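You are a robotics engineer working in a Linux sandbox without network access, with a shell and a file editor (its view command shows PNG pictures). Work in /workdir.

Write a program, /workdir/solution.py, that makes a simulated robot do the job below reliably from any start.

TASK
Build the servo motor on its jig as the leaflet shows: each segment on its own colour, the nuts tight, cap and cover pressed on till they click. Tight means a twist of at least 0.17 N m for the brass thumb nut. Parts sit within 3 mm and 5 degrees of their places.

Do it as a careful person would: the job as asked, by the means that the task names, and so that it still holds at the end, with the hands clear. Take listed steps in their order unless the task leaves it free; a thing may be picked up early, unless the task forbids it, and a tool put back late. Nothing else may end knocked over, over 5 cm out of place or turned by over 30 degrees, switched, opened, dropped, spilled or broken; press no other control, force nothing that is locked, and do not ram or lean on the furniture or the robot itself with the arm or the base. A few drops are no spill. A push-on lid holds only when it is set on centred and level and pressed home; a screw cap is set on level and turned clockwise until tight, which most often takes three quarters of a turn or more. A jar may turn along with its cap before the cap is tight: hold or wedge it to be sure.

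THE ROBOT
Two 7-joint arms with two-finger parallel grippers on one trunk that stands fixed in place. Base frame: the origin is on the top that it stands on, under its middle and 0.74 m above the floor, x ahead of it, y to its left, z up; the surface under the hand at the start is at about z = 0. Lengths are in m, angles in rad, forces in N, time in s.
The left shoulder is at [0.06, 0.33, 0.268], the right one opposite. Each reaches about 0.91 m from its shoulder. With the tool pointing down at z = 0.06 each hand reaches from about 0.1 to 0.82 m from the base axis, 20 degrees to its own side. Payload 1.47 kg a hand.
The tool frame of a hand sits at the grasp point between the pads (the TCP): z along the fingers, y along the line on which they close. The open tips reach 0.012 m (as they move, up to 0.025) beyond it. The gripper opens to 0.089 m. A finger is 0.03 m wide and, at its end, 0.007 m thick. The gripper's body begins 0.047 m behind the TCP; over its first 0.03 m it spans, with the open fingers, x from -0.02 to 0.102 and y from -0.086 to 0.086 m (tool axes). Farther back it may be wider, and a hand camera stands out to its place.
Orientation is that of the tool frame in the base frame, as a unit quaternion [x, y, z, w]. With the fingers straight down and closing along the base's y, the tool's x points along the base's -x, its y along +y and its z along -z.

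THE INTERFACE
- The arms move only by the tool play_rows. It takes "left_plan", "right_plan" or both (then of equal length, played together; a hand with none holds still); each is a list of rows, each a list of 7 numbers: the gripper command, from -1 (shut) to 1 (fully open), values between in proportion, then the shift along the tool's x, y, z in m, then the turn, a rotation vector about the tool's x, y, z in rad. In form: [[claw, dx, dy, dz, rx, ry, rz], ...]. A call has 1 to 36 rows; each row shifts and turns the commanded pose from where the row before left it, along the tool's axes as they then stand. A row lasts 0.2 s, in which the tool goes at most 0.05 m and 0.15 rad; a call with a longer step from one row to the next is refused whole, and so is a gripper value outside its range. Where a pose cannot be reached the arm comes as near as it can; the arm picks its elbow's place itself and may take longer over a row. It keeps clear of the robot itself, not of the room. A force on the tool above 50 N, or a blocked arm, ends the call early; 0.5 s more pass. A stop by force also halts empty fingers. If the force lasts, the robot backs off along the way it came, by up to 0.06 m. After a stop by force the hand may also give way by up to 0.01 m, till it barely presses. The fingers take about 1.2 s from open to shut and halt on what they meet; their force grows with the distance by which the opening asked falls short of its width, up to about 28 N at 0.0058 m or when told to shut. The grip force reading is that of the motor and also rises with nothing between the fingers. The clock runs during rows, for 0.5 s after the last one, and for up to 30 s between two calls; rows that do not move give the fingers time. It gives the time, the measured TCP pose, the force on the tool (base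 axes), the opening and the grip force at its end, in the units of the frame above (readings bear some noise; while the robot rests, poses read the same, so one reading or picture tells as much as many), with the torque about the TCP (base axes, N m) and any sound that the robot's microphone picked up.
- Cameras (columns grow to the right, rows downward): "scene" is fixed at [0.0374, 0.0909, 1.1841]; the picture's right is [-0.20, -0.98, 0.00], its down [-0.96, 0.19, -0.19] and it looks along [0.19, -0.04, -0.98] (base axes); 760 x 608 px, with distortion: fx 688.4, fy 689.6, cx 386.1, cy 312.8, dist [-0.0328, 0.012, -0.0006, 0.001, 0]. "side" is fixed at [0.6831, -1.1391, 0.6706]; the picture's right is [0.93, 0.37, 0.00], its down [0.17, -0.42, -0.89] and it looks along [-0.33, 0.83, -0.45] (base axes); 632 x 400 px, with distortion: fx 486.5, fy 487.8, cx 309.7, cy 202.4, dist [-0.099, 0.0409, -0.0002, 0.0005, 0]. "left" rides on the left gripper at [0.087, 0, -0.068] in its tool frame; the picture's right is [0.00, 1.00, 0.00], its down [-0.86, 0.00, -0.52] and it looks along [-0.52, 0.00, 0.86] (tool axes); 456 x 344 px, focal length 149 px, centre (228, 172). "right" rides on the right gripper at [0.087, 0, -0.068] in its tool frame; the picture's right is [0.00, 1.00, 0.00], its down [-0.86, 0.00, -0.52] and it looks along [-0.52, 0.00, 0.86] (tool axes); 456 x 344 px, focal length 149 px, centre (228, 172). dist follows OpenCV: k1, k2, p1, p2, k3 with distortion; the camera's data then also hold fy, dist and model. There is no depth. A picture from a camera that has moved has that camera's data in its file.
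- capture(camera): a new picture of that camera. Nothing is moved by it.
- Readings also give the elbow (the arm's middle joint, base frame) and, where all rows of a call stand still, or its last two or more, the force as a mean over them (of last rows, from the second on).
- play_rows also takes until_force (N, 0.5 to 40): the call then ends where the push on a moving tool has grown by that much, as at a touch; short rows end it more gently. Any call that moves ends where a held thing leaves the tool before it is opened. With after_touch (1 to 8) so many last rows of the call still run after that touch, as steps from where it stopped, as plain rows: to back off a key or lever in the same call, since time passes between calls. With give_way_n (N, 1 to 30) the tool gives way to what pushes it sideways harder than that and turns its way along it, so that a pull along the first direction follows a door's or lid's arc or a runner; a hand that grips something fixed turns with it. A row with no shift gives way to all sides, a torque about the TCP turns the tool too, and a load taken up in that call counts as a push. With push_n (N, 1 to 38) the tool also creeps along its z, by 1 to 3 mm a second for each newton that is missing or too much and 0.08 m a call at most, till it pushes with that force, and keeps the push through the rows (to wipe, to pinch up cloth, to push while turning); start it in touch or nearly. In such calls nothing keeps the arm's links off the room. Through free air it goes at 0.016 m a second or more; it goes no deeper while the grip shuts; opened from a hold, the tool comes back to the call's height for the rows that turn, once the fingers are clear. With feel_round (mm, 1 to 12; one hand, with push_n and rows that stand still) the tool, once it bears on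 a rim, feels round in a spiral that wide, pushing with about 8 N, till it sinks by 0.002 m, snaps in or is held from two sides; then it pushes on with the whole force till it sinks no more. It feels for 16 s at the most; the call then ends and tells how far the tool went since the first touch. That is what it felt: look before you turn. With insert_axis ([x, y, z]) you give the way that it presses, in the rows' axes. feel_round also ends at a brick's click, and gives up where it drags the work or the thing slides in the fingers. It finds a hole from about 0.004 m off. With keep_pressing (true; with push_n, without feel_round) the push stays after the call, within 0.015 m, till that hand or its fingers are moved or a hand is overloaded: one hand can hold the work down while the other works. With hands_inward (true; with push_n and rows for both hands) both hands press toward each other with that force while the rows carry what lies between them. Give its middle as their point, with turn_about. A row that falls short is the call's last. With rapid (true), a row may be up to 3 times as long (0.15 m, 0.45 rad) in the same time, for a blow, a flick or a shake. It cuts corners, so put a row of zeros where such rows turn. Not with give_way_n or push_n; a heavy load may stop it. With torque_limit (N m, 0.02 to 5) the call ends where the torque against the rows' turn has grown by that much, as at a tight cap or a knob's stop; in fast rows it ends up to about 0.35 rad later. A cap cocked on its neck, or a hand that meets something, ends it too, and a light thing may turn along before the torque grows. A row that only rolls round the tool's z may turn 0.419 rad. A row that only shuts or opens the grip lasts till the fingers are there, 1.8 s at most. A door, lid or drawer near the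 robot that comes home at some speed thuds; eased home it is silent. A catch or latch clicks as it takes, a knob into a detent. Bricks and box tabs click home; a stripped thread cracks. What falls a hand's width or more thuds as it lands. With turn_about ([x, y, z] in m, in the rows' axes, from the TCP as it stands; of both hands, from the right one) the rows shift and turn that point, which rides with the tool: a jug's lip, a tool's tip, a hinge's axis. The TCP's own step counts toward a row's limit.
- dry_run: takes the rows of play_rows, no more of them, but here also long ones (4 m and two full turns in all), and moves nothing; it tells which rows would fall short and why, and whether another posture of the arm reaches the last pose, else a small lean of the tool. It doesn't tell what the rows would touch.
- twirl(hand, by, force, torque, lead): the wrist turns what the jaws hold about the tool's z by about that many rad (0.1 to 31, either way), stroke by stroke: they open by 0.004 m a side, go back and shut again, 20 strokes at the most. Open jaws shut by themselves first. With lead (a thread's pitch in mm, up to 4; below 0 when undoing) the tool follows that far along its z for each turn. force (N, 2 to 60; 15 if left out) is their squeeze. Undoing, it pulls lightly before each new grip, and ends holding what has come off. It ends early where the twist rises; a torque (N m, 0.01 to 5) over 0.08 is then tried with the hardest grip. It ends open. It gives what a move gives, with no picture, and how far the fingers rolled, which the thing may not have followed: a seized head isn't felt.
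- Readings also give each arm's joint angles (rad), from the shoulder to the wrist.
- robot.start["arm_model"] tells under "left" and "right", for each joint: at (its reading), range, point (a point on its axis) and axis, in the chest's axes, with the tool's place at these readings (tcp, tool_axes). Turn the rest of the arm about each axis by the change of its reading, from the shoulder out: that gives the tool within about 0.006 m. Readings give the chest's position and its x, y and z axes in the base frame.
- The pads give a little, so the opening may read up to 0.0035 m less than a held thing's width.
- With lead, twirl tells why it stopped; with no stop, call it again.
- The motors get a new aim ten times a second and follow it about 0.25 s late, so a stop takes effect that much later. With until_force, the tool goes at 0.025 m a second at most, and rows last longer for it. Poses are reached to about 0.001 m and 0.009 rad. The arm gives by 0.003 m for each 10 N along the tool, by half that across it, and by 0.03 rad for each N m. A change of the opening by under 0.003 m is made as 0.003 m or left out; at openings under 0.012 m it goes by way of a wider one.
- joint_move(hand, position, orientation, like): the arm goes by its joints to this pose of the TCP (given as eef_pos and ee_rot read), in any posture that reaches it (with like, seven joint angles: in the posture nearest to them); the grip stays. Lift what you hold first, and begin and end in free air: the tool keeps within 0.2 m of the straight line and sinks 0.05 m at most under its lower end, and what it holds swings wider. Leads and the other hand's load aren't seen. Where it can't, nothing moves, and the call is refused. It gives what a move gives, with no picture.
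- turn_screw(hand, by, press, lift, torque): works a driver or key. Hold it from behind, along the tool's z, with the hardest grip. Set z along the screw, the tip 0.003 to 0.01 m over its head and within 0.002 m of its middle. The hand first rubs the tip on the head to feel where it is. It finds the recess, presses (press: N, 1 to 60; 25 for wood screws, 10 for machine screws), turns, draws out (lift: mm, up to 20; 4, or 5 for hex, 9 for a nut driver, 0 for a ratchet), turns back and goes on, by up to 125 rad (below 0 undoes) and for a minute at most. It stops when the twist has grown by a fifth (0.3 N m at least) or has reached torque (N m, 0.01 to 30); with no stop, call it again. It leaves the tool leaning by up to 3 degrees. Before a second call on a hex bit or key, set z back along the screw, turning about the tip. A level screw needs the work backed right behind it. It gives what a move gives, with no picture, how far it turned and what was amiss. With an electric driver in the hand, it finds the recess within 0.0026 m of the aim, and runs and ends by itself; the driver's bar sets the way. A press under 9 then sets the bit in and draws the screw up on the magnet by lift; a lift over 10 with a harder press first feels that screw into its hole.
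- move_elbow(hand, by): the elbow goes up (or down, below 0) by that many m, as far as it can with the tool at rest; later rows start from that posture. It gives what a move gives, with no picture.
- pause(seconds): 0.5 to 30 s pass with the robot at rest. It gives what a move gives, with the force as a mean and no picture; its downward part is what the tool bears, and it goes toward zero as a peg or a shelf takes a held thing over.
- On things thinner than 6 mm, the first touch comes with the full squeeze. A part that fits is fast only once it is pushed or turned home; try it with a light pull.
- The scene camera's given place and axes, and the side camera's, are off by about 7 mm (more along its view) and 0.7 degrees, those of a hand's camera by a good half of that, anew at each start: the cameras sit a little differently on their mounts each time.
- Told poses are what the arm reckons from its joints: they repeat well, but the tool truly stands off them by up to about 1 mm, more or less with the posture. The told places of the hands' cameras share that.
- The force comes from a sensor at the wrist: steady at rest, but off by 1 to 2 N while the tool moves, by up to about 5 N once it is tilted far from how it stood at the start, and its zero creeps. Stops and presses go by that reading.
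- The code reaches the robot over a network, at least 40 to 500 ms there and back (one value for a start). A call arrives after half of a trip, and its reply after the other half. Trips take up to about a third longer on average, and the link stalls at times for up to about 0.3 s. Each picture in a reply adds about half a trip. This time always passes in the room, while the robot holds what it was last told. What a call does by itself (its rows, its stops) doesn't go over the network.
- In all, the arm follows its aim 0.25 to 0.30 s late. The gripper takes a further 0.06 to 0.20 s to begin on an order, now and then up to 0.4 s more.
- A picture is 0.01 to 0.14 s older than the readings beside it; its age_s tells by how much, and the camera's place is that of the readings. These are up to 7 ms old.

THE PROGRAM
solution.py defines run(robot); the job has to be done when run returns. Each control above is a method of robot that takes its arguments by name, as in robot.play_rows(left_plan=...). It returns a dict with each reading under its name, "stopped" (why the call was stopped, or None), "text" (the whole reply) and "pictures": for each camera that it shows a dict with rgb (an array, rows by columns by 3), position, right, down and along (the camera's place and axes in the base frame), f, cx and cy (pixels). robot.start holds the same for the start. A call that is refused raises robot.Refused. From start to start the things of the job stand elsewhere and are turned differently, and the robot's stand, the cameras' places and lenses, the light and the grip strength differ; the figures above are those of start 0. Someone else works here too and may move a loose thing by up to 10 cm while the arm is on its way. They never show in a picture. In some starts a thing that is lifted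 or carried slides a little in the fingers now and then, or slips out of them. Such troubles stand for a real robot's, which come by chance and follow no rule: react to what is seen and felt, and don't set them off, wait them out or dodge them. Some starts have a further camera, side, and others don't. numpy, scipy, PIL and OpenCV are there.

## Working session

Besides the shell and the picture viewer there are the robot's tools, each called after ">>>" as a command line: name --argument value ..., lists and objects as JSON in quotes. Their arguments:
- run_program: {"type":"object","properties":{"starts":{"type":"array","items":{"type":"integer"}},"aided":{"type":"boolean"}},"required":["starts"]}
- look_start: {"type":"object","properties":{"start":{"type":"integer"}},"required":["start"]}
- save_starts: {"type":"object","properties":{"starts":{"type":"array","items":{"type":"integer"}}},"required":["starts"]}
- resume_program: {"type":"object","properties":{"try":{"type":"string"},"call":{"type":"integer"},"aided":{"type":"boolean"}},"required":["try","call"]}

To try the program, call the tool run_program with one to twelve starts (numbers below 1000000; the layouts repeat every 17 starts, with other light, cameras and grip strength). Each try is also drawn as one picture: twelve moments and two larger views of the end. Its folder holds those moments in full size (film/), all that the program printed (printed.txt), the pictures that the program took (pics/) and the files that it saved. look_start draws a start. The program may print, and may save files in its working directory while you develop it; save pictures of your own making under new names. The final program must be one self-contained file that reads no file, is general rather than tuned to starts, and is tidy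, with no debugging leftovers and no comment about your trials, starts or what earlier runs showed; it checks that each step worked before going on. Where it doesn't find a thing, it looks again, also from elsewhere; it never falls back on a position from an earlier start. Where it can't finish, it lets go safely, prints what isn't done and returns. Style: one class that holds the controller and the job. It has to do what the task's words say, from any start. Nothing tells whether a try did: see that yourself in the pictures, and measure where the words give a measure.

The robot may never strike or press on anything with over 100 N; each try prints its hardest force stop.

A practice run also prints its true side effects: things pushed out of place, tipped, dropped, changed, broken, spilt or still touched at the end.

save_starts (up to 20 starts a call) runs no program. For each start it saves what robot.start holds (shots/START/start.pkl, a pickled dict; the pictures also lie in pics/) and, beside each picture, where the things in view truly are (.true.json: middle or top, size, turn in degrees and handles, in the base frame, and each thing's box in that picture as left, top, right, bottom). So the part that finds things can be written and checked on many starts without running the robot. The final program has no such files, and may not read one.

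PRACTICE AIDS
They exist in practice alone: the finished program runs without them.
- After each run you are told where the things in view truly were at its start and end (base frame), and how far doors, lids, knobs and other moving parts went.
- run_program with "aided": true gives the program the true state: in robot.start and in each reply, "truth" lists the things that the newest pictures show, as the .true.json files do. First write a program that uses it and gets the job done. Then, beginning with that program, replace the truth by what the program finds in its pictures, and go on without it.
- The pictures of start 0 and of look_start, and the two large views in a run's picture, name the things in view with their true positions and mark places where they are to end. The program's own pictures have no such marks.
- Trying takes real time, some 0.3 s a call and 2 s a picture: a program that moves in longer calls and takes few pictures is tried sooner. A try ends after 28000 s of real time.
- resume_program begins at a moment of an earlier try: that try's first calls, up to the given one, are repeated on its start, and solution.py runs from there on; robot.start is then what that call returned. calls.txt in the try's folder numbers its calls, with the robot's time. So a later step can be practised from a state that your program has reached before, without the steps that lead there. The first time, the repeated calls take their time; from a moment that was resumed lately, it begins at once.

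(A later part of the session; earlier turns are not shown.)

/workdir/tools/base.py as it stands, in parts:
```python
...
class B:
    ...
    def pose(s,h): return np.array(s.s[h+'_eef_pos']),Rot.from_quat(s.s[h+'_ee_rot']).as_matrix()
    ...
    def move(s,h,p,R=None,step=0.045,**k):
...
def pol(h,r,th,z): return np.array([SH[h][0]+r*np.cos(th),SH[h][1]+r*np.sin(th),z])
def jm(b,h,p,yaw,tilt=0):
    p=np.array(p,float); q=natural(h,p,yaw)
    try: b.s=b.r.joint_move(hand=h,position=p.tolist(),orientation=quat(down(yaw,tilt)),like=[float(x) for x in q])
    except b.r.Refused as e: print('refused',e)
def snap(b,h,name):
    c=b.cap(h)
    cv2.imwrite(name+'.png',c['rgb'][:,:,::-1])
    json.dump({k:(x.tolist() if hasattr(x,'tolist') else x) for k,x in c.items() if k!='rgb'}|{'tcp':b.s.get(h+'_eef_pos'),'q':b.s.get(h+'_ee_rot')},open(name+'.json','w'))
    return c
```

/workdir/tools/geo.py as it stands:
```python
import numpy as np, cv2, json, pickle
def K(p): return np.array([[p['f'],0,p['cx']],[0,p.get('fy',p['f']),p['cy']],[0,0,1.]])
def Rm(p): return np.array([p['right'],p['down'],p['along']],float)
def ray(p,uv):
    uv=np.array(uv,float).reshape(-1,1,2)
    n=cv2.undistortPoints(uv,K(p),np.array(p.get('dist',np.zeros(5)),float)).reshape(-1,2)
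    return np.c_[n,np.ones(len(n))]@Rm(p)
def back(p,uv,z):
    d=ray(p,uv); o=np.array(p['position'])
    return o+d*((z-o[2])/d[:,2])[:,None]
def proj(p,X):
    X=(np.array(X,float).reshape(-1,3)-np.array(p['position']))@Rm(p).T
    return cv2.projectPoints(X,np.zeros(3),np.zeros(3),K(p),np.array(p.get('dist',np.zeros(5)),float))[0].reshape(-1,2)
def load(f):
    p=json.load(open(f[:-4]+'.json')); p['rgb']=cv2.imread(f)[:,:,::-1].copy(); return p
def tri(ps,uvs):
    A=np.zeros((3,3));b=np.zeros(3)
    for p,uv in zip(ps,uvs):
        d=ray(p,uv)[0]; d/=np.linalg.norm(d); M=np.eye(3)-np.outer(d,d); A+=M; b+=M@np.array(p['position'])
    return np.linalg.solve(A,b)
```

```bash
cd /workdir; head -12 runs/007_start0/printed.txt
cat > tools/vis.py <<'E'
import numpy as np, cv2
from scipy.spatial.transform import Rotation as Rot
from scipy.optimize import least_squares
def circle(r,z,n=48,c=(0,0)):
    a=np.arange(n)*2*np.pi/n
    return np.c_[c[0]+r*np.cos(a),c[1]+r*np.sin(a),np.full(n,z),np.cos(a),np.sin(a),np.zeros(n)]
def poly(v,z,n=6):
    v=np.array(v,float);o=[]
    for a,b in zip(v,np.roll(v,-1,0)):
        t=(np.arange(n)+1)/(n+1);d=(b-a)/np.linalg.norm(b-a)
        o.append(np.c_[a+t[:,None]*(b-a),np.full(n,z),np.tile([d[1],-d[0],0],(n,1))])
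    return np.vstack(o)
def rect(x0,x1,y0,y1,z,n=6): return poly([(x0,y0),(x1,y0),(x1,y1),(x0,y1)],z,n)
def rz(a): return Rot.from_euler('z',a).as_matrix()
def turn(E,a): return np.c_[E[:,:3]@rz(a).T,E[:,3:]@rz(a).T]
def pr(p,X,cal):
    c=((X-p['position'])@np.array([p['right'],p['down'],p['along']]).T-cal[:3])@Rot.from_rotvec(cal[3:6]).as_matrix().T
    return p['f']*c[:,:2]/c[:,2:]+[p['cx'],p['cy']]
def ortho(p,cal,c,z,half,ppm,yaw=0):
    N=int(2*half*ppm); g=(np.arange(N)-N/2+.5)/ppm
    U,V=np.meshgrid(g,-g)
    X=np.stack([U,V,0*U],-1).reshape(-1,3)@rz(yaw).T+[c[0],c[1],z]
    uv=pr(p,X,cal).reshape(N,N,2).astype('f4')
    return cv2.remap(p['rgb'],uv[...,0],uv[...,1],cv2.INTER_CUBIC)[:,:,::-1].copy()
E
cat > tools/jigfit.py <<'E'
import sys,glob; sys.path.insert(0,'/workdir/tools')
from geo import *; from vis import *
np.set_printoptions(precision=2,suppress=True,linewidth=200)
G=dict(px0=-90,px1=72,py=87,t0=51,t1=62,tw=5.3,bx0=-87,bx1=-53.5,by=19.6,bz=35.5,wx0=-81,wx1=62,wy=77,wr=6.3,wz=13.2,br=46,brz=26,sr=21,sz=30,si=17,pr=40.5,pz=30.5)
names=list(G)
def model(g):
    g=dict(zip(names,g));E=[];ch=[]
    def add(e,c): E.append(e);ch.extend([c]*len(e))
    add(rect(g['px0'],g['px1'],-g['py'],g['py'],12,14),0)
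    for k in range(6): add(turn(rect(g['t0'],g['t1'],-g['tw'],g['tw'],12.1,3),np.radians(30+60*k)),1)
    add(rect(g['bx0'],g['bx1'],-g['by'],g['by'],g['bz'],6),2)
    for x in (g['wx0'],g['wx1']):
        for y in (-g['wy'],g['wy']): add(circle(g['wr'],g['wz'],10,(x,y)),2)
    add(circle(g['br'],g['brz'],48),2)
    add(circle(g['sr'],g['sz'],36),3)
    E=np.vstack(E);E[:,:3]/=1000
    return E,np.array(ch)
def feats(p):
    im=p['rgb'].astype('f4');ch=im.max(2)-im.min(2)
    return np.dstack([im[...,1]*2,-2*ch,-im.mean(2),2*ch])
def place(E,j): return np.c_[E[:,:3]@rz(j[2]).T+[j[0],j[1],0],E[:,3:]@rz(j[2]).T]
for h in ('left','right'):
    ps=[load(f'/workdir/runs/007_start0/{h}{k}.png') for k in range(10)]
    F=[feats(p) for p in ps]
    x=np.r_[np.zeros(6),0.3405,0.0005,0,list(G.values())];x0=x.copy()
    for it,L in enumerate([7,6,5,4,3,3,2,2,2]):
        E,ch=model(x[9:]);W=place(E,x[6:9]);obs=[]
        for p,f in zip(ps,F):
            uv=pr(p,W[:,:3],x);t=pr(p,W[:,:3]+np.cross([0,0,1e-4],W[:,3:]),x)-uv;n=np.c_[t[:,1],-t[:,0]];n/=np.linalg.norm(n,axis=1)[:,None]
            n*=np.sign(((pr(p,W[:,:3]+1e-4*W[:,3:],x)-uv)*n).sum(1))[:,None]
            s=np.arange(-L-.5,L+.6,.25);q=(uv[:,None]+s[:,None]*n[:,None]).astype('f4')
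            pf=cv2.remap(f,q[...,0],q[...,1],cv2.INTER_CUBIC)[np.arange(len(uv)),:,ch]
            g=pf[:,4:]-pf[:,:-4];k=g.argmax(1);d=s[2:-2][k]
            ok=(g.max(1)>15)&(k>0)&(k<g.shape[1]-1)&(uv[:,1]>8)&(uv[:,1]<200)&(uv[:,0]>8)&(uv[:,0]<448)
            vis=((p['position']-W[:,:3])*W[:,3:]).sum(1)<0.02
            ok&=vis|(ch==1)|(ch==3)
            obs.append((ok,(uv+d[:,None]*n)[ok],n[ok]))
        def res(x):
            W=place(model(x[9:])[0],x[6:9])
            return np.concatenate([((pr(p,W[o[0],:3],x)-o[1])*o[2]).sum(1) for p,o in zip(ps,obs)]+[(x[9:]-x0[9:])*(.2 if it>1 else 10)])
        s=least_squares(res,x,loss='cauchy',f_scale=max(.3,L/5),x_scale=np.r_[np.full(9,1e-3),np.ones(len(G))],max_nfev=12);x=s.x
    print(h,x[:9]*1000,np.median(abs(s.fun)),len(s.fun));print({k:round(float(v),1) for k,v in zip(names,x[9:])})
    np.save(f'/workdir/v/cal_{h}.npy',x)
    if h=='left':
        ims=[]
        for k,z,half in ((2,0.0305,0.055),(5,0.0305,0.055)):
            im=ortho(ps[k],x,x[6:8],z,half,7000,x[8]);N=len(im)
            for r in (10,20,30,40,50): cv2.circle(im,(N//2,N//2),r*7,(255,0,0),1)
            ims.append(im)
        cv2.imwrite('/workdir/v/a.png',np.hstack(ims))
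E
python3 tools/jigfit.py
```

```text
after jm [0.3409 0.0006 0.2   ]
zero [0.3407, 0.0004, 0.2002] [1.0, 0.001, 0.0, 0.001] [-0.1, 0.6, 0.1] 118.2
zero [0.3407, 0.0004, 0.2002] [1.0, 0.001, 0.0, 0.001] [-0.1, 0.4, -0.1] 118.9
zero [0.3407, 0.0004, 0.2002] [1.0, 0.001, 0.0, 0.001] [0.0, 0.5, 0.0] 119.7
0.3mm [0.3407, 0.0004, 0.2002] [1.0, 0.001, 0.0, 0.001] [0.0, 0.6, -0.1] 120.5
0.3mm [0.3407, 0.0004, 0.2002] [1.0, 0.001, 0.0, 0.001] [-0.2, 0.5, 0.0] 121.3
0.3mm [0.3418, 0.0003, 0.1998] [1.0, 0.001, 0.0, 0.001] [0.1, 0.3, 0.0] 122.1
0.3mm [0.3417, 0.0003, 0.1998] [1.0, 0.001, 0.0, 0.001] [0.2, 0.3, -0.1] 122.9
+40 [0.3817, 0.0005, 0.2] [1.0, 0.001, -0.001, 0.001] [0.4, 0.5, 0.4] 123.6
-40 [0.342, 0.001, 0.1992] [1.0, 0.001, 0.001, 0.001] [-0.3, 0.9, -0.1] 124.4
+40 [0.3821, 0.0004, 0.2001] [1.0, 0.001, -0.001, 0.001] [-0.1, 0.6, 0.3] 125.4
-40 [0.3414, 0.0005, 0.2] [1.0, 0.001, 0.001, 0.001] [0.2, 0.3, -0.2] 126.1
left [ -0.07   3.36  -2.57   9.77  -8.8   -5.6  339.35   0.11  -2.06] 0.24733418381096312 2063
{'px0': -88.4, 'px1': 72.4, 'py': 85.4, 't0': 49.1, 't1': 59.4, 'tw': 7.3, 'bx0': -83.6, 'bx1': -51.3, 'by': 19.0, 'bz': 36.4, 'wx0': -76.7, 'wx1': 60.5, 'wy': 73.7, 'wr': 5.9, 'wz': 13.6, 'br': 46.3, 'brz': 28.6, 'sr': 25.1, 'sz': 29.7, 'si': 17.0, 'pr': 40.5, 'pz': 30.5}
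right [ -0.94  -0.78   4.58   0.87   1.24  -3.36 340.89  -0.02  -2.04] 0.2486528148349611 2048
{'px0': -87.4, 'px1': 71.5, 'py': 84.3, 't0': 48.8, 't1': 58.8, 'tw': 7.1, 'bx0': -82.8, 'bx1': -51.4, 'by': 18.8, 'bz': 35.5, 'wx0': -76.2, 'wx1': 60.1, 'wy': 73.1, 'wr': 5.8, 'wz': 12.6, 'br': 45.8, 'brz': 27.7, 'sr': 24.9, 'sz': 29.1, 'si': 17.0, 'pr': 40.5, 'pz': 30.5}
```

View /workdir/v/a.png

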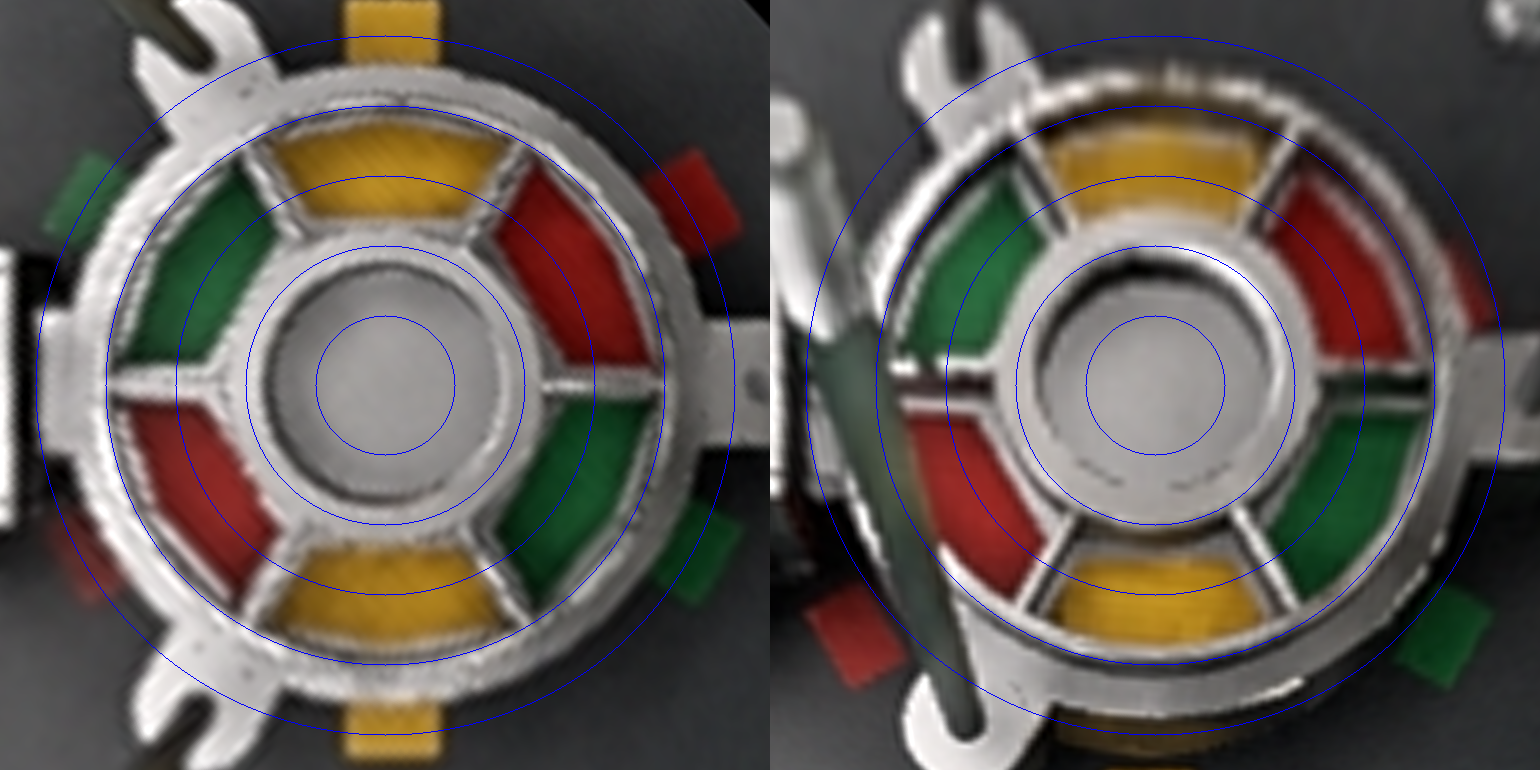

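```bash
cd /workdir
cat > solution.py <<'E'
import sys,os,time
sys.path.insert(0,'/workdir/tools')
from base import *
def run(robot):
    b=B(robot)
    S={'left':1,'right':-1}
    for h in S: b.move(h,[*b.pose(h)[0][:2],0.36])
    def park(h): jm(b,h,pol(h,0.35,1.3*S[h],0.36),1.3*S[h]+np.pi)
    park('right')
    for h in ('left','right'):
        V=[(0.28,-1.15),(0.55,-0.75),(0.3,-0.35),(0.55,-0.2),(0.55,0.4),(0.3,0.45),(0.5,1.05),(0.3,1.3)]
        for k,(r,th) in enumerate(V):
            th*=S[h]; jm(b,h,pol(h,r,th,0.34),th+np.pi); b.s=robot.pause(seconds=0.5); snap(b,h,f'{h}{k}')
        park(h)
E
```

```text
(no output)
```

>>> run_program --starts '[0,18,36,54,72,90,108,126]'

```text
start 0: the program ran to its end; ended at 65 s after 53 calls; force stops 0; side effects: none; picture: runs/008_start0/film.png
truly, at the start (base frame, m): motor bearing middle [0.169, 0.106, 0.005], turned 122.0 degrees; motor bearing middle [0.465, 0.078, 0.005], turned -80.0 degrees; yellow stator segment middle [0.329, 0.353, 0.026], turned 98.0 degrees; green stator segment middle [0.44, -0.007, 0.026], turned -22.0 degrees; red stator segment middle [0.354, 0.257, 0.026], turned 170.0 degrees; yellow stator segment middle [0.247, 0.526, 0.026], turned -173.0 degrees; green stator segment middle [0.209, 0.354, 0.026], turned 116.0 degrees; red stator segment middle [0.291, 0.172, 0.026], turned -33.0 degrees; orange bus ring middle [0.452, 0.333, 0.005], turned 64.0 degrees; blue stator housing middle [0.151, -0.071, 0.034], turned -170.0 degrees; servo rotor middle [0.079, -0.17, 0.07], turned -94.0 degrees; front shield middle [0.426, -0.364, 0.014], turned 91.0 degrees; brown lip seal middle [0.292, -0.245, 0.005], turned -33.0 degrees; black shaft spacer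 middle [0.548, -0.343, 0.005], turned 97.0 degrees; toothed pulley middle [0.143, -0.433, 0.011], turned 170.0 degrees; brass thumb nut middle [0.248, -0.102, 0.007], turned -54.0 degrees
truly, at the end (base frame, m): motor bearing middle [0.169, 0.106, 0.005], turned 122.0 degrees; motor bearing middle [0.465, 0.078, 0.005], turned -80.0 degrees; yellow stator segment middle [0.329, 0.353, 0.026], turned 98.0 degrees; green stator segment middle [0.44, -0.007, 0.026], turned -22.0 degrees; red stator segment middle [0.354, 0.257, 0.026], turned 170.0 degrees; yellow stator segment middle [0.247, 0.526, 0.026], turned -173.0 degrees; green stator segment middle [0.209, 0.354, 0.026], turned 116.0 degrees; red stator segment middle [0.291, 0.172, 0.026], turned -33.0 degrees; orange bus ring middle [0.452, 0.333, 0.005], turned 64.0 degrees; blue stator housing middle [0.151, -0.071, 0.034], turned -170.0 degrees; servo rotor middle [0.079, -0.17, 0.07], turned -94.0 degrees; front shield middle [0.426, -0.364, 0.014], turned 91.0 degrees; brown lip seal middle [0.292, -0.245, 0.005], turned -33.0 degrees; black shaft spacer middle [0.548, -0.343, 0.005], turned 97.0 degrees; toothed pulley middle [0.143, -0.433, 0.011], turned 170.0 degrees; brass thumb nut middle [0.248, -0.102, 0.007], turned -54.0 degrees

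start 18: the program ran to its end; ended at 70 s after 53 calls; force stops 0; side effects: none; picture: runs/008_start18/film.png
truly, at the start (base frame, m): motor bearing middle [0.415, 0.511, 0.005], turned 90.0 degrees; motor bearing middle [0.149, 0.433, 0.005], turned 52.0 degrees; yellow stator segment middle [0.256, 0.605, 0.026], turned -27.0 degrees; green stator segment middle [0.319, 0.46, 0.026], turned -93.0 degrees; red stator segment middle [0.386, 0.264, 0.026], turned -166.0 degrees; yellow stator segment middle [0.258, 0.251, 0.026], turned 132.0 degrees; green stator segment middle [0.341, 0.56, 0.026], turned 105.0 degrees; red stator segment middle [0.308, 0.315, 0.026], turned -146.0 degrees; orange bus ring middle [0.583, 0.515, 0.005], turned -129.0 degrees; blue stator housing middle [0.121, -0.12, 0.034], turned -114.0 degrees; servo rotor middle [0.274, -0.052, 0.07], turned -87.0 degrees; front shield middle [0.571, -0.186, 0.014], turned -148.0 degrees; brown lip seal middle [0.247, -0.371, 0.005], turned 78.0 degrees; black shaft spacer middle [0.241, 0.089, 0.005], turned 29.0 degrees; toothed pulley middle [0.365, -0.288, 0.011], turned -151.0 degrees; brass thumb nut middle [0.433, 0.058, 0.007], turned 83.0 degrees
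truly, at the end (base frame, m): motor bearing middle [0.415, 0.511, 0.005], turned 90.0 degrees; motor bearing middle [0.149, 0.433, 0.005], turned 52.0 degrees; yellow stator segment middle [0.256, 0.605, 0.026], turned -27.0 degrees; green stator segment middle [0.319, 0.46, 0.026], turned -93.0 degrees; red stator segment middle [0.386, 0.264, 0.026], turned -166.0 degrees; yellow stator segment middle [0.258, 0.251, 0.026], turned 132.0 degrees; green stator segment middle [0.341, 0.56, 0.026], turned 105.0 degrees; red stator segment middle [0.308, 0.315, 0.026], turned -146.0 degrees; orange bus ring middle [0.583, 0.515, 0.005], turned -129.0 degrees; blue stator housing middle [0.121, -0.12, 0.034], turned -114.0 degrees; servo rotor middle [0.274, -0.052, 0.07], turned -87.0 degrees; front shield middle [0.571, -0.186, 0.014], turned -148.0 degrees; brown lip seal middle [0.247, -0.371, 0.005], turned 78.0 degrees; black shaft spacer middle [0.241, 0.089, 0.005], turned 29.0 degrees; toothed pulley middle [0.365, -0.288, 0.011], turned -151.0 degrees; brass thumb nut middle [0.433, 0.058, 0.007], turned 83.0 degrees

start 36: the program ran to its end; ended at 71 s after 53 calls; force stops 0; side effects: none; picture: runs/008_start36/film.png
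truly, at the start (base frame, m): motor bearing middle [0.484, 0.38, 0.005], turned -80.0 degrees; motor bearing middle [0.327, 0.025, 0.005], turned 163.0 degrees; yellow stator segment middle [0.315, 0.113, 0.026], turned -75.0 degrees; green stator segment middle [0.434, 0.155, 0.026], turned 58.0 degrees; red stator segment middle [0.456, 0.043, 0.026], turned -122.0 degrees; yellow stator segment middle [0.385, 0.006, 0.026], turned 121.0 degrees; green stator segment middle [0.402, 0.329, 0.026], turned -2.0 degrees; red stator segment middle [0.157, 0.081, 0.026], turned 82.0 degrees; orange bus ring middle [0.615, 0.305, 0.005], turned 141.0 degrees; blue stator housing middle [0.397, -0.437, 0.034], turned 170.0 degrees; servo rotor middle [0.295, -0.313, 0.07], turned -175.0 degrees; front shield middle [0.436, -0.573, 0.014], turned 89.0 degrees; brown lip seal middle [0.305, -0.5, 0.005], turned -7.0 degrees; black shaft spacer middle [0.229, -0.229, 0.005], turned 91.0 degrees; toothed pulley middle [0.221, -0.381, 0.011], turned -20.0 degrees; brass thumb nut middle [0.154, -0.161, 0.007], turned 178.0 degrees
truly, at the end (base frame, m): motor bearing middle [0.484, 0.38, 0.005], turned -80.0 degrees; motor bearing middle [0.327, 0.025, 0.005], turned 163.0 degrees; yellow stator segment middle [0.315, 0.113, 0.026], turned -75.0 degrees; green stator segment middle [0.434, 0.155, 0.026], turned 58.0 degrees; red stator segment middle [0.456, 0.043, 0.026], turned -122.0 degrees; yellow stator segment middle [0.385, 0.006, 0.026], turned 121.0 degrees; green stator segment middle [0.402, 0.329, 0.026], turned -2.0 degrees; red stator segment middle [0.157, 0.081, 0.026], turned 82.0 degrees; orange bus ring middle [0.615, 0.305, 0.005], turned 141.0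 degrees; blue stator housing middle [0.397, -0.437, 0.034], turned 170.0 degrees; servo rotor middle [0.295, -0.313, 0.07], turned -175.0 degrees; front shield middle [0.436, -0.573, 0.014], turned 89.0 degrees; brown lip seal middle [0.305, -0.5, 0.005], turned -7.0 degrees; black shaft spacer middle [0.229, -0.229, 0.005], turned 91.0 degrees; toothed pulley middle [0.221, -0.381, 0.011], turned -20.0 degrees; brass thumb nut middle [0.154, -0.161, 0.007], turned 178.0 degrees

start 54: the program ran to its end; ended at 61 s after 53 calls; force stops 0; side effects: none; picture: runs/008_start54/film.png
truly, at the start (base frame, m): motor bearing middle [0.431, 0.144, 0.005], turned 0.0 degrees; motor bearing middle [0.163, 0.236, 0.005], turned -167.0 degrees; yellow stator segment middle [0.325, -0.006, 0.026], turned 120.0 degrees; green stator segment middle [0.079, 0.139, 0.026], turned 47.0 degrees; red stator segment middle [0.626, 0.297, 0.026], turned -114.0 degrees; yellow stator segment middle [0.137, -0.096, 0.026], turned -169.0 degrees; green stator segment middle [0.287, 0.052, 0.026], turned -25.0 degrees; red stator segment middle [0.434, -0.004, 0.026], turned -159.0 degrees; orange bus ring middle [0.317, 0.163, 0.005], turned -6.0 degrees; blue stator housing middle [0.448, -0.464, 0.034], turned -68.0 degrees; servo rotor middle [0.3, -0.512, 0.07], turned 10.0 degrees; front shield middle [0.391, -0.624, 0.014], turned -24.0 degrees; brown lip seal middle [0.194, -0.125, 0.005], turned 18.0 degrees; black shaft spacer middle [0.323, -0.249, 0.005], turned 143.0 degrees; toothed pulley middle [0.24, -0.35, 0.011], turned 11.0 degrees; brass thumb nut middle [0.312, -0.294, 0.007], turned -2.0 degrees
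truly, at the end (base frame, m): motor bearing middle [0.431, 0.144, 0.005], turned 0.0 degrees; motor bearing middle [0.163, 0.236, 0.005], turned -167.0 degrees; yellow stator segment middle [0.325, -0.006, 0.026], turned 120.0 degrees; green stator segment middle [0.079, 0.139, 0.026], turned 47.0 degrees; red stator segment middle [0.626, 0.297, 0.026], turned -114.0 degrees; yellow stator segment middle [0.137, -0.096, 0.026], turned -169.0 degrees; green stator segment middle [0.287, 0.052, 0.026], turned -25.0 degrees; red stator segment middle [0.434, -0.004, 0.026], turned -159.0 degrees; orange bus ring middle [0.317, 0.163, 0.005], turned -6.0 degrees; blue stator housing middle [0.448, -0.464, 0.034], turned -68.0 degrees; servo rotor middle [0.3, -0.512, 0.07], turned 10.0 degrees; front shield middle [0.391, -0.624, 0.014], turned -24.0 degrees; brown lip seal middle [0.194, -0.125, 0.005], turned 18.0 degrees; black shaft spacer middle [0.323, -0.249, 0.005], turned 143.0 degrees; toothed pulley middle [0.24, -0.35, 0.011], turned 11.0 degrees; brass thumb nut middle [0.312, -0.294, 0.007], turned -2.0 degrees

start 72: the program ran to its end; ended at 70 s after 53 calls; force stops 0; side effects: none; picture: runs/008_start72/film.png
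truly, at the start (base frame, m): motor bearing middle [0.167, -0.233, 0.005], turned -167.0 degrees; motor bearing middle [0.298, -0.307, 0.005], turned -131.0 degrees; yellow stator segment middle [0.232, -0.075, 0.026], turned -77.0 degrees; green stator segment middle [0.367, -0.323, 0.026], turned 170.0 degrees; red stator segment middle [0.346, 0.259, 0.026], turned 37.0 degrees; yellow stator segment middle [0.266, 0.012, 0.026], turned 158.0 degrees; green stator segment middle [0.281, -0.137, 0.026], turned -7.0 degrees; red stator segment middle [0.288, 0.078, 0.026], turned -152.0 degrees; orange bus ring middle [0.114, 0.183, 0.005], turned 29.0 degrees; blue stator housing middle [0.666, -0.354, 0.034], turned -44.0 degrees; servo rotor middle [0.779, -0.413, 0.07], turned 80.0 degrees; front shield middle [0.687, -0.62, 0.014], turned -158.0 degrees; brown lip seal middle [0.594, -0.564, 0.005], turned 151.0 degrees; black shaft spacer middle [0.359, -0.447, 0.005], turned 10.0 degrees; toothed pulley middle [0.427, -0.559, 0.011], turned 103.0 degrees; brass thumb nut middle [0.511, -0.331, 0.007], turned -120.0 degrees
truly, at the end (base frame, m): motor bearing middle [0.167, -0.233, 0.005], turned -167.0 degrees; motor bearing middle [0.298, -0.307, 0.005], turned -131.0 degrees; yellow stator segment middle [0.232, -0.075, 0.026], turned -77.0 degrees; green stator segment middle [0.367, -0.323, 0.026], turned 170.0 degrees; red stator segment middle [0.346, 0.259, 0.026], turned 37.0 degrees; yellow stator segment middle [0.266, 0.012, 0.026], turned 158.0 degrees; green stator segment middle [0.281, -0.137, 0.026], turned -7.0 degrees; red stator segment middle [0.288, 0.078, 0.026], turned -152.0 degrees; orange bus ring middle [0.114, 0.183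, 0.005], turned 29.0 degrees; blue stator housing middle [0.666, -0.354, 0.034], turned -44.0 degrees; servo rotor middle [0.779, -0.413, 0.07], turned 80.0 degrees; front shield middle [0.687, -0.62, 0.014], turned -158.0 degrees; brown lip seal middle [0.594, -0.564, 0.005], turned 151.0 degrees; black shaft spacer middle [0.359, -0.447, 0.005], turned 10.0 degrees; toothed pulley middle [0.427, -0.559, 0.011], turned 103.0 degrees; brass thumb nut middle [0.511, -0.331, 0.007], turned -120.0 degrees

start 90: the program ran to its end; ended at 69 s after 53 calls; force stops 0; side effects: none; picture: runs/008_start90/film.png
truly, at the start (base frame, m): motor bearing middle [0.487, 0.329, 0.005], turned 20.0 degrees; motor bearing middle [0.228, 0.028, 0.005], turned -48.0 degrees; yellow stator segment middle [0.332, -0.252, 0.026], turned -64.0 degrees; green stator segment middle [0.161, -0.018, 0.026], turned -78.0 degrees; red stator segment middle [0.502, 0.123, 0.026], turned -104.0 degrees; yellow stator segment middle [0.23, 0.129, 0.026], turned 116.0 degrees; green stator segment middle [0.31, 0.288, 0.026], turned -77.0 degrees; red stator segment middle [0.351, -0.047, 0.026], turned -63.0 degrees; orange bus ring middle [0.544, 0.218, 0.005], turned 119.0 degrees; blue stator housing middle [0.424, -0.445, 0.034], turned 40.0 degrees; servo rotor middle [0.312, -0.403, 0.07], turned -32.0 degrees; front shield middle [0.46, -0.625, 0.014], turned 162.0 degrees; brown lip seal middle [0.103, -0.527, 0.005], turned -104.0 degrees; black shaft spacer middle [0.481, -0.326, 0.005], turned 116.0 degrees; toothed pulley middle [0.291, -0.521, 0.011], turned 92.0 degrees; brass thumb nut middle [0.432, -0.204, 0.007], turned 39.0 degrees
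truly, at the end (base frame, m): motor bearing middle [0.487, 0.329, 0.005], turned 20.0 degrees; motor bearing middle [0.228, 0.028, 0.005], turned -48.0 degrees; yellow stator segment middle [0.332, -0.252, 0.026], turned -64.0 degrees; green stator segment middle [0.161, -0.018, 0.026], turned -78.0 degrees; red stator segment middle [0.502, 0.123, 0.026], turned -104.0 degrees; yellow stator segment middle [0.23, 0.129, 0.026], turned 116.0 degrees; green stator segment middle [0.31, 0.288, 0.026], turned -77.0 degrees; red stator segment middle [0.351, -0.047, 0.026], turned -63.0 degrees; orange bus ring middle [0.544, 0.218, 0.005], turned 119.0 degrees; blue stator housing middle [0.424, -0.445, 0.034], turned 40.0 degrees; servo rotor middle [0.312, -0.403, 0.07], turned -32.0 degrees; front shield middle [0.46, -0.625, 0.014], turned 162.0 degrees; brown lip seal middle [0.103, -0.527, 0.005], turned -104.0 degrees; black shaft spacer middle [0.481, -0.326, 0.005], turned 116.0 degrees; toothed pulley middle [0.291, -0.521, 0.011], turned 92.0 degrees; brass thumb nut middle [0.432, -0.204, 0.007], turned 39.0 degrees

start 108: the program ran to its end; ended at 64 s after 53 calls; force stops 0; side effects: none; picture: runs/008_start108/film.png
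truly, at the start (base frame, m): motor bearing middle [0.175, 0.358, 0.005], turned 65.0 degrees; motor bearing middle [0.54, 0.484, 0.005], turned -171.0 degrees; yellow stator segment middle [0.34, 0.107, 0.026], turned 165.0 degrees; green stator segment middle [0.427, -0.118, 0.026], turned 59.0 degrees; red stator segment middle [0.229, 0.071, 0.026], turned -9.0 degrees; yellow stator segment middle [0.497, 0.397, 0.026], turned 88.0 degrees; green stator segment middle [0.306, 0.203, 0.026], turned 176.0 degrees; red stator segment middle [0.415, 0.168, 0.026], turned -73.0 degrees; orange bus ring middle [0.572, 0.276, 0.005], turned 96.0 degrees; blue stator housing middle [0.316, -0.242, 0.034], turned 76.0 degrees; servo rotor middle [0.166, -0.152, 0.07], turned -112.0 degrees; front shield middle [0.14, -0.477, 0.014], turned 134.0 degrees; brown lip seal middle [0.458, -0.286, 0.005], turned 68.0 degrees; black shaft spacer middle [0.226, -0.317, 0.005], turned 2.0 degrees; toothed pulley middle [0.396, -0.42, 0.011], turned 67.0 degrees; brass thumb nut middle [0.231, -0.031, 0.007], turned 134.0 degrees
truly, at the end (base frame, m): motor bearing middle [0.175, 0.358, 0.005], turned 65.0 degrees; motor bearing middle [0.54, 0.484, 0.005], turned -171.0 degrees; yellow stator segment middle [0.34, 0.107, 0.026], turned 165.0 degrees; green stator segment middle [0.427, -0.118, 0.026], turned 59.0 degrees; red stator segment middle [0.229, 0.071, 0.026], turned -9.0 degrees; yellow stator segment middle [0.497, 0.397, 0.026], turned 88.0 degrees; green stator segment middle [0.306, 0.203, 0.026], turned 176.0 degrees; red stator segment middle [0.415, 0.168, 0.026], turned -73.0 degrees; orange bus ring middle [0.572, 0.276, 0.005], turned 96.0 degrees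; blue stator housing middle [0.316, -0.242, 0.034], turned 76.0 degrees; servo rotor middle [0.166, -0.152, 0.07], turned -112.0 degrees; front shield middle [0.14, -0.477, 0.014], turned 134.0 degrees; brown lip seal middle [0.458, -0.286, 0.005], turned 68.0 degrees; black shaft spacer middle [0.226, -0.317, 0.005], turned 2.0 degrees; toothed pulley middle [0.396, -0.42, 0.011], turned 67.0 degrees; brass thumb nut middle [0.231, -0.031, 0.007], turned 134.0 degrees

start 126: the program ran to its end; ended at 91 s after 53 calls; force stops 0; side effects: none; picture: runs/008_start126/film.png
truly, at the start (base frame, m): motor bearing middle [0.363, -0.122, 0.005], turned -96.0 degrees; motor bearing middle [0.181, -0.057, 0.005], turned -23.0 degrees; yellow stator segment middle [0.264, 0.297, 0.026], turned 68.0 degrees; green stator segment middle [0.255, -0.08, 0.026], turned 5.0 degrees; red stator segment middle [0.293, 0.159, 0.026], turned -18.0 degrees; yellow stator segment middle [0.437, -0.18, 0.026], turned 167.0 degrees; green stator segment middle [0.34, -0.055, 0.026], turned 33.0 degrees; red stator segment middle [0.199, -0.25, 0.026], turned -99.0 degrees; orange bus ring middle [0.474, 0.098, 0.005], turned -50.0 degrees; blue stator housing middle [0.214, -0.446, 0.034], turned -51.0 degrees; servo rotor middle [0.346, -0.581, 0.07], turned 140.0 degrees; front shield middle [0.485, -0.609, 0.014], turned -1.0 degrees; brown lip seal middle [0.281, -0.348, 0.005], turned -128.0 degrees; black shaft spacer middle [0.151, -0.703, 0.005], turned 81.0 degrees; toothed pulley middle [0.373, -0.759, 0.011], turned 178.0 degrees; brass thumb nut middle [0.235, -0.639, 0.007], turned 48.0 degrees
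truly, at the end (base frame, m): motor bearing middle [0.363, -0.122, 0.005], turned -96.0 degrees; motor bearing middle [0.181, -0.057, 0.005], turned -23.0 degrees; yellow stator segment middle [0.264, 0.297, 0.026], turned 68.0 degrees; green stator segment middle [0.255, -0.08, 0.026], turned 5.0 degrees; red stator segment middle [0.293, 0.159, 0.026], turned -18.0 degrees; yellow stator segment middle [0.437, -0.18, 0.026], turned 167.0 degrees; green stator segment middle [0.34, -0.055, 0.026], turned 33.0 degrees; red stator segment middle [0.199, -0.25, 0.026], turned -99.0 degrees; orange bus ring middle [0.474, 0.098, 0.005], turned -50.0 degrees; blue stator housing middle [0.214, -0.446, 0.034], turned -51.0 degrees; servo rotor middle [0.346, -0.581, 0.07], turned 140.0 degrees; front shield middle [0.485, -0.609, 0.014], turned -1.0 degrees; brown lip seal middle [0.281, -0.348, 0.005], turned -128.0 degrees; black shaft spacer middle [0.151, -0.703, 0.005], turned 81.0 degrees; toothed pulley middle [0.373, -0.759, 0.011], turned 178.0 degrees; brass thumb nut middle [0.235, -0.639, 0.007], turned 48.0 degrees
```

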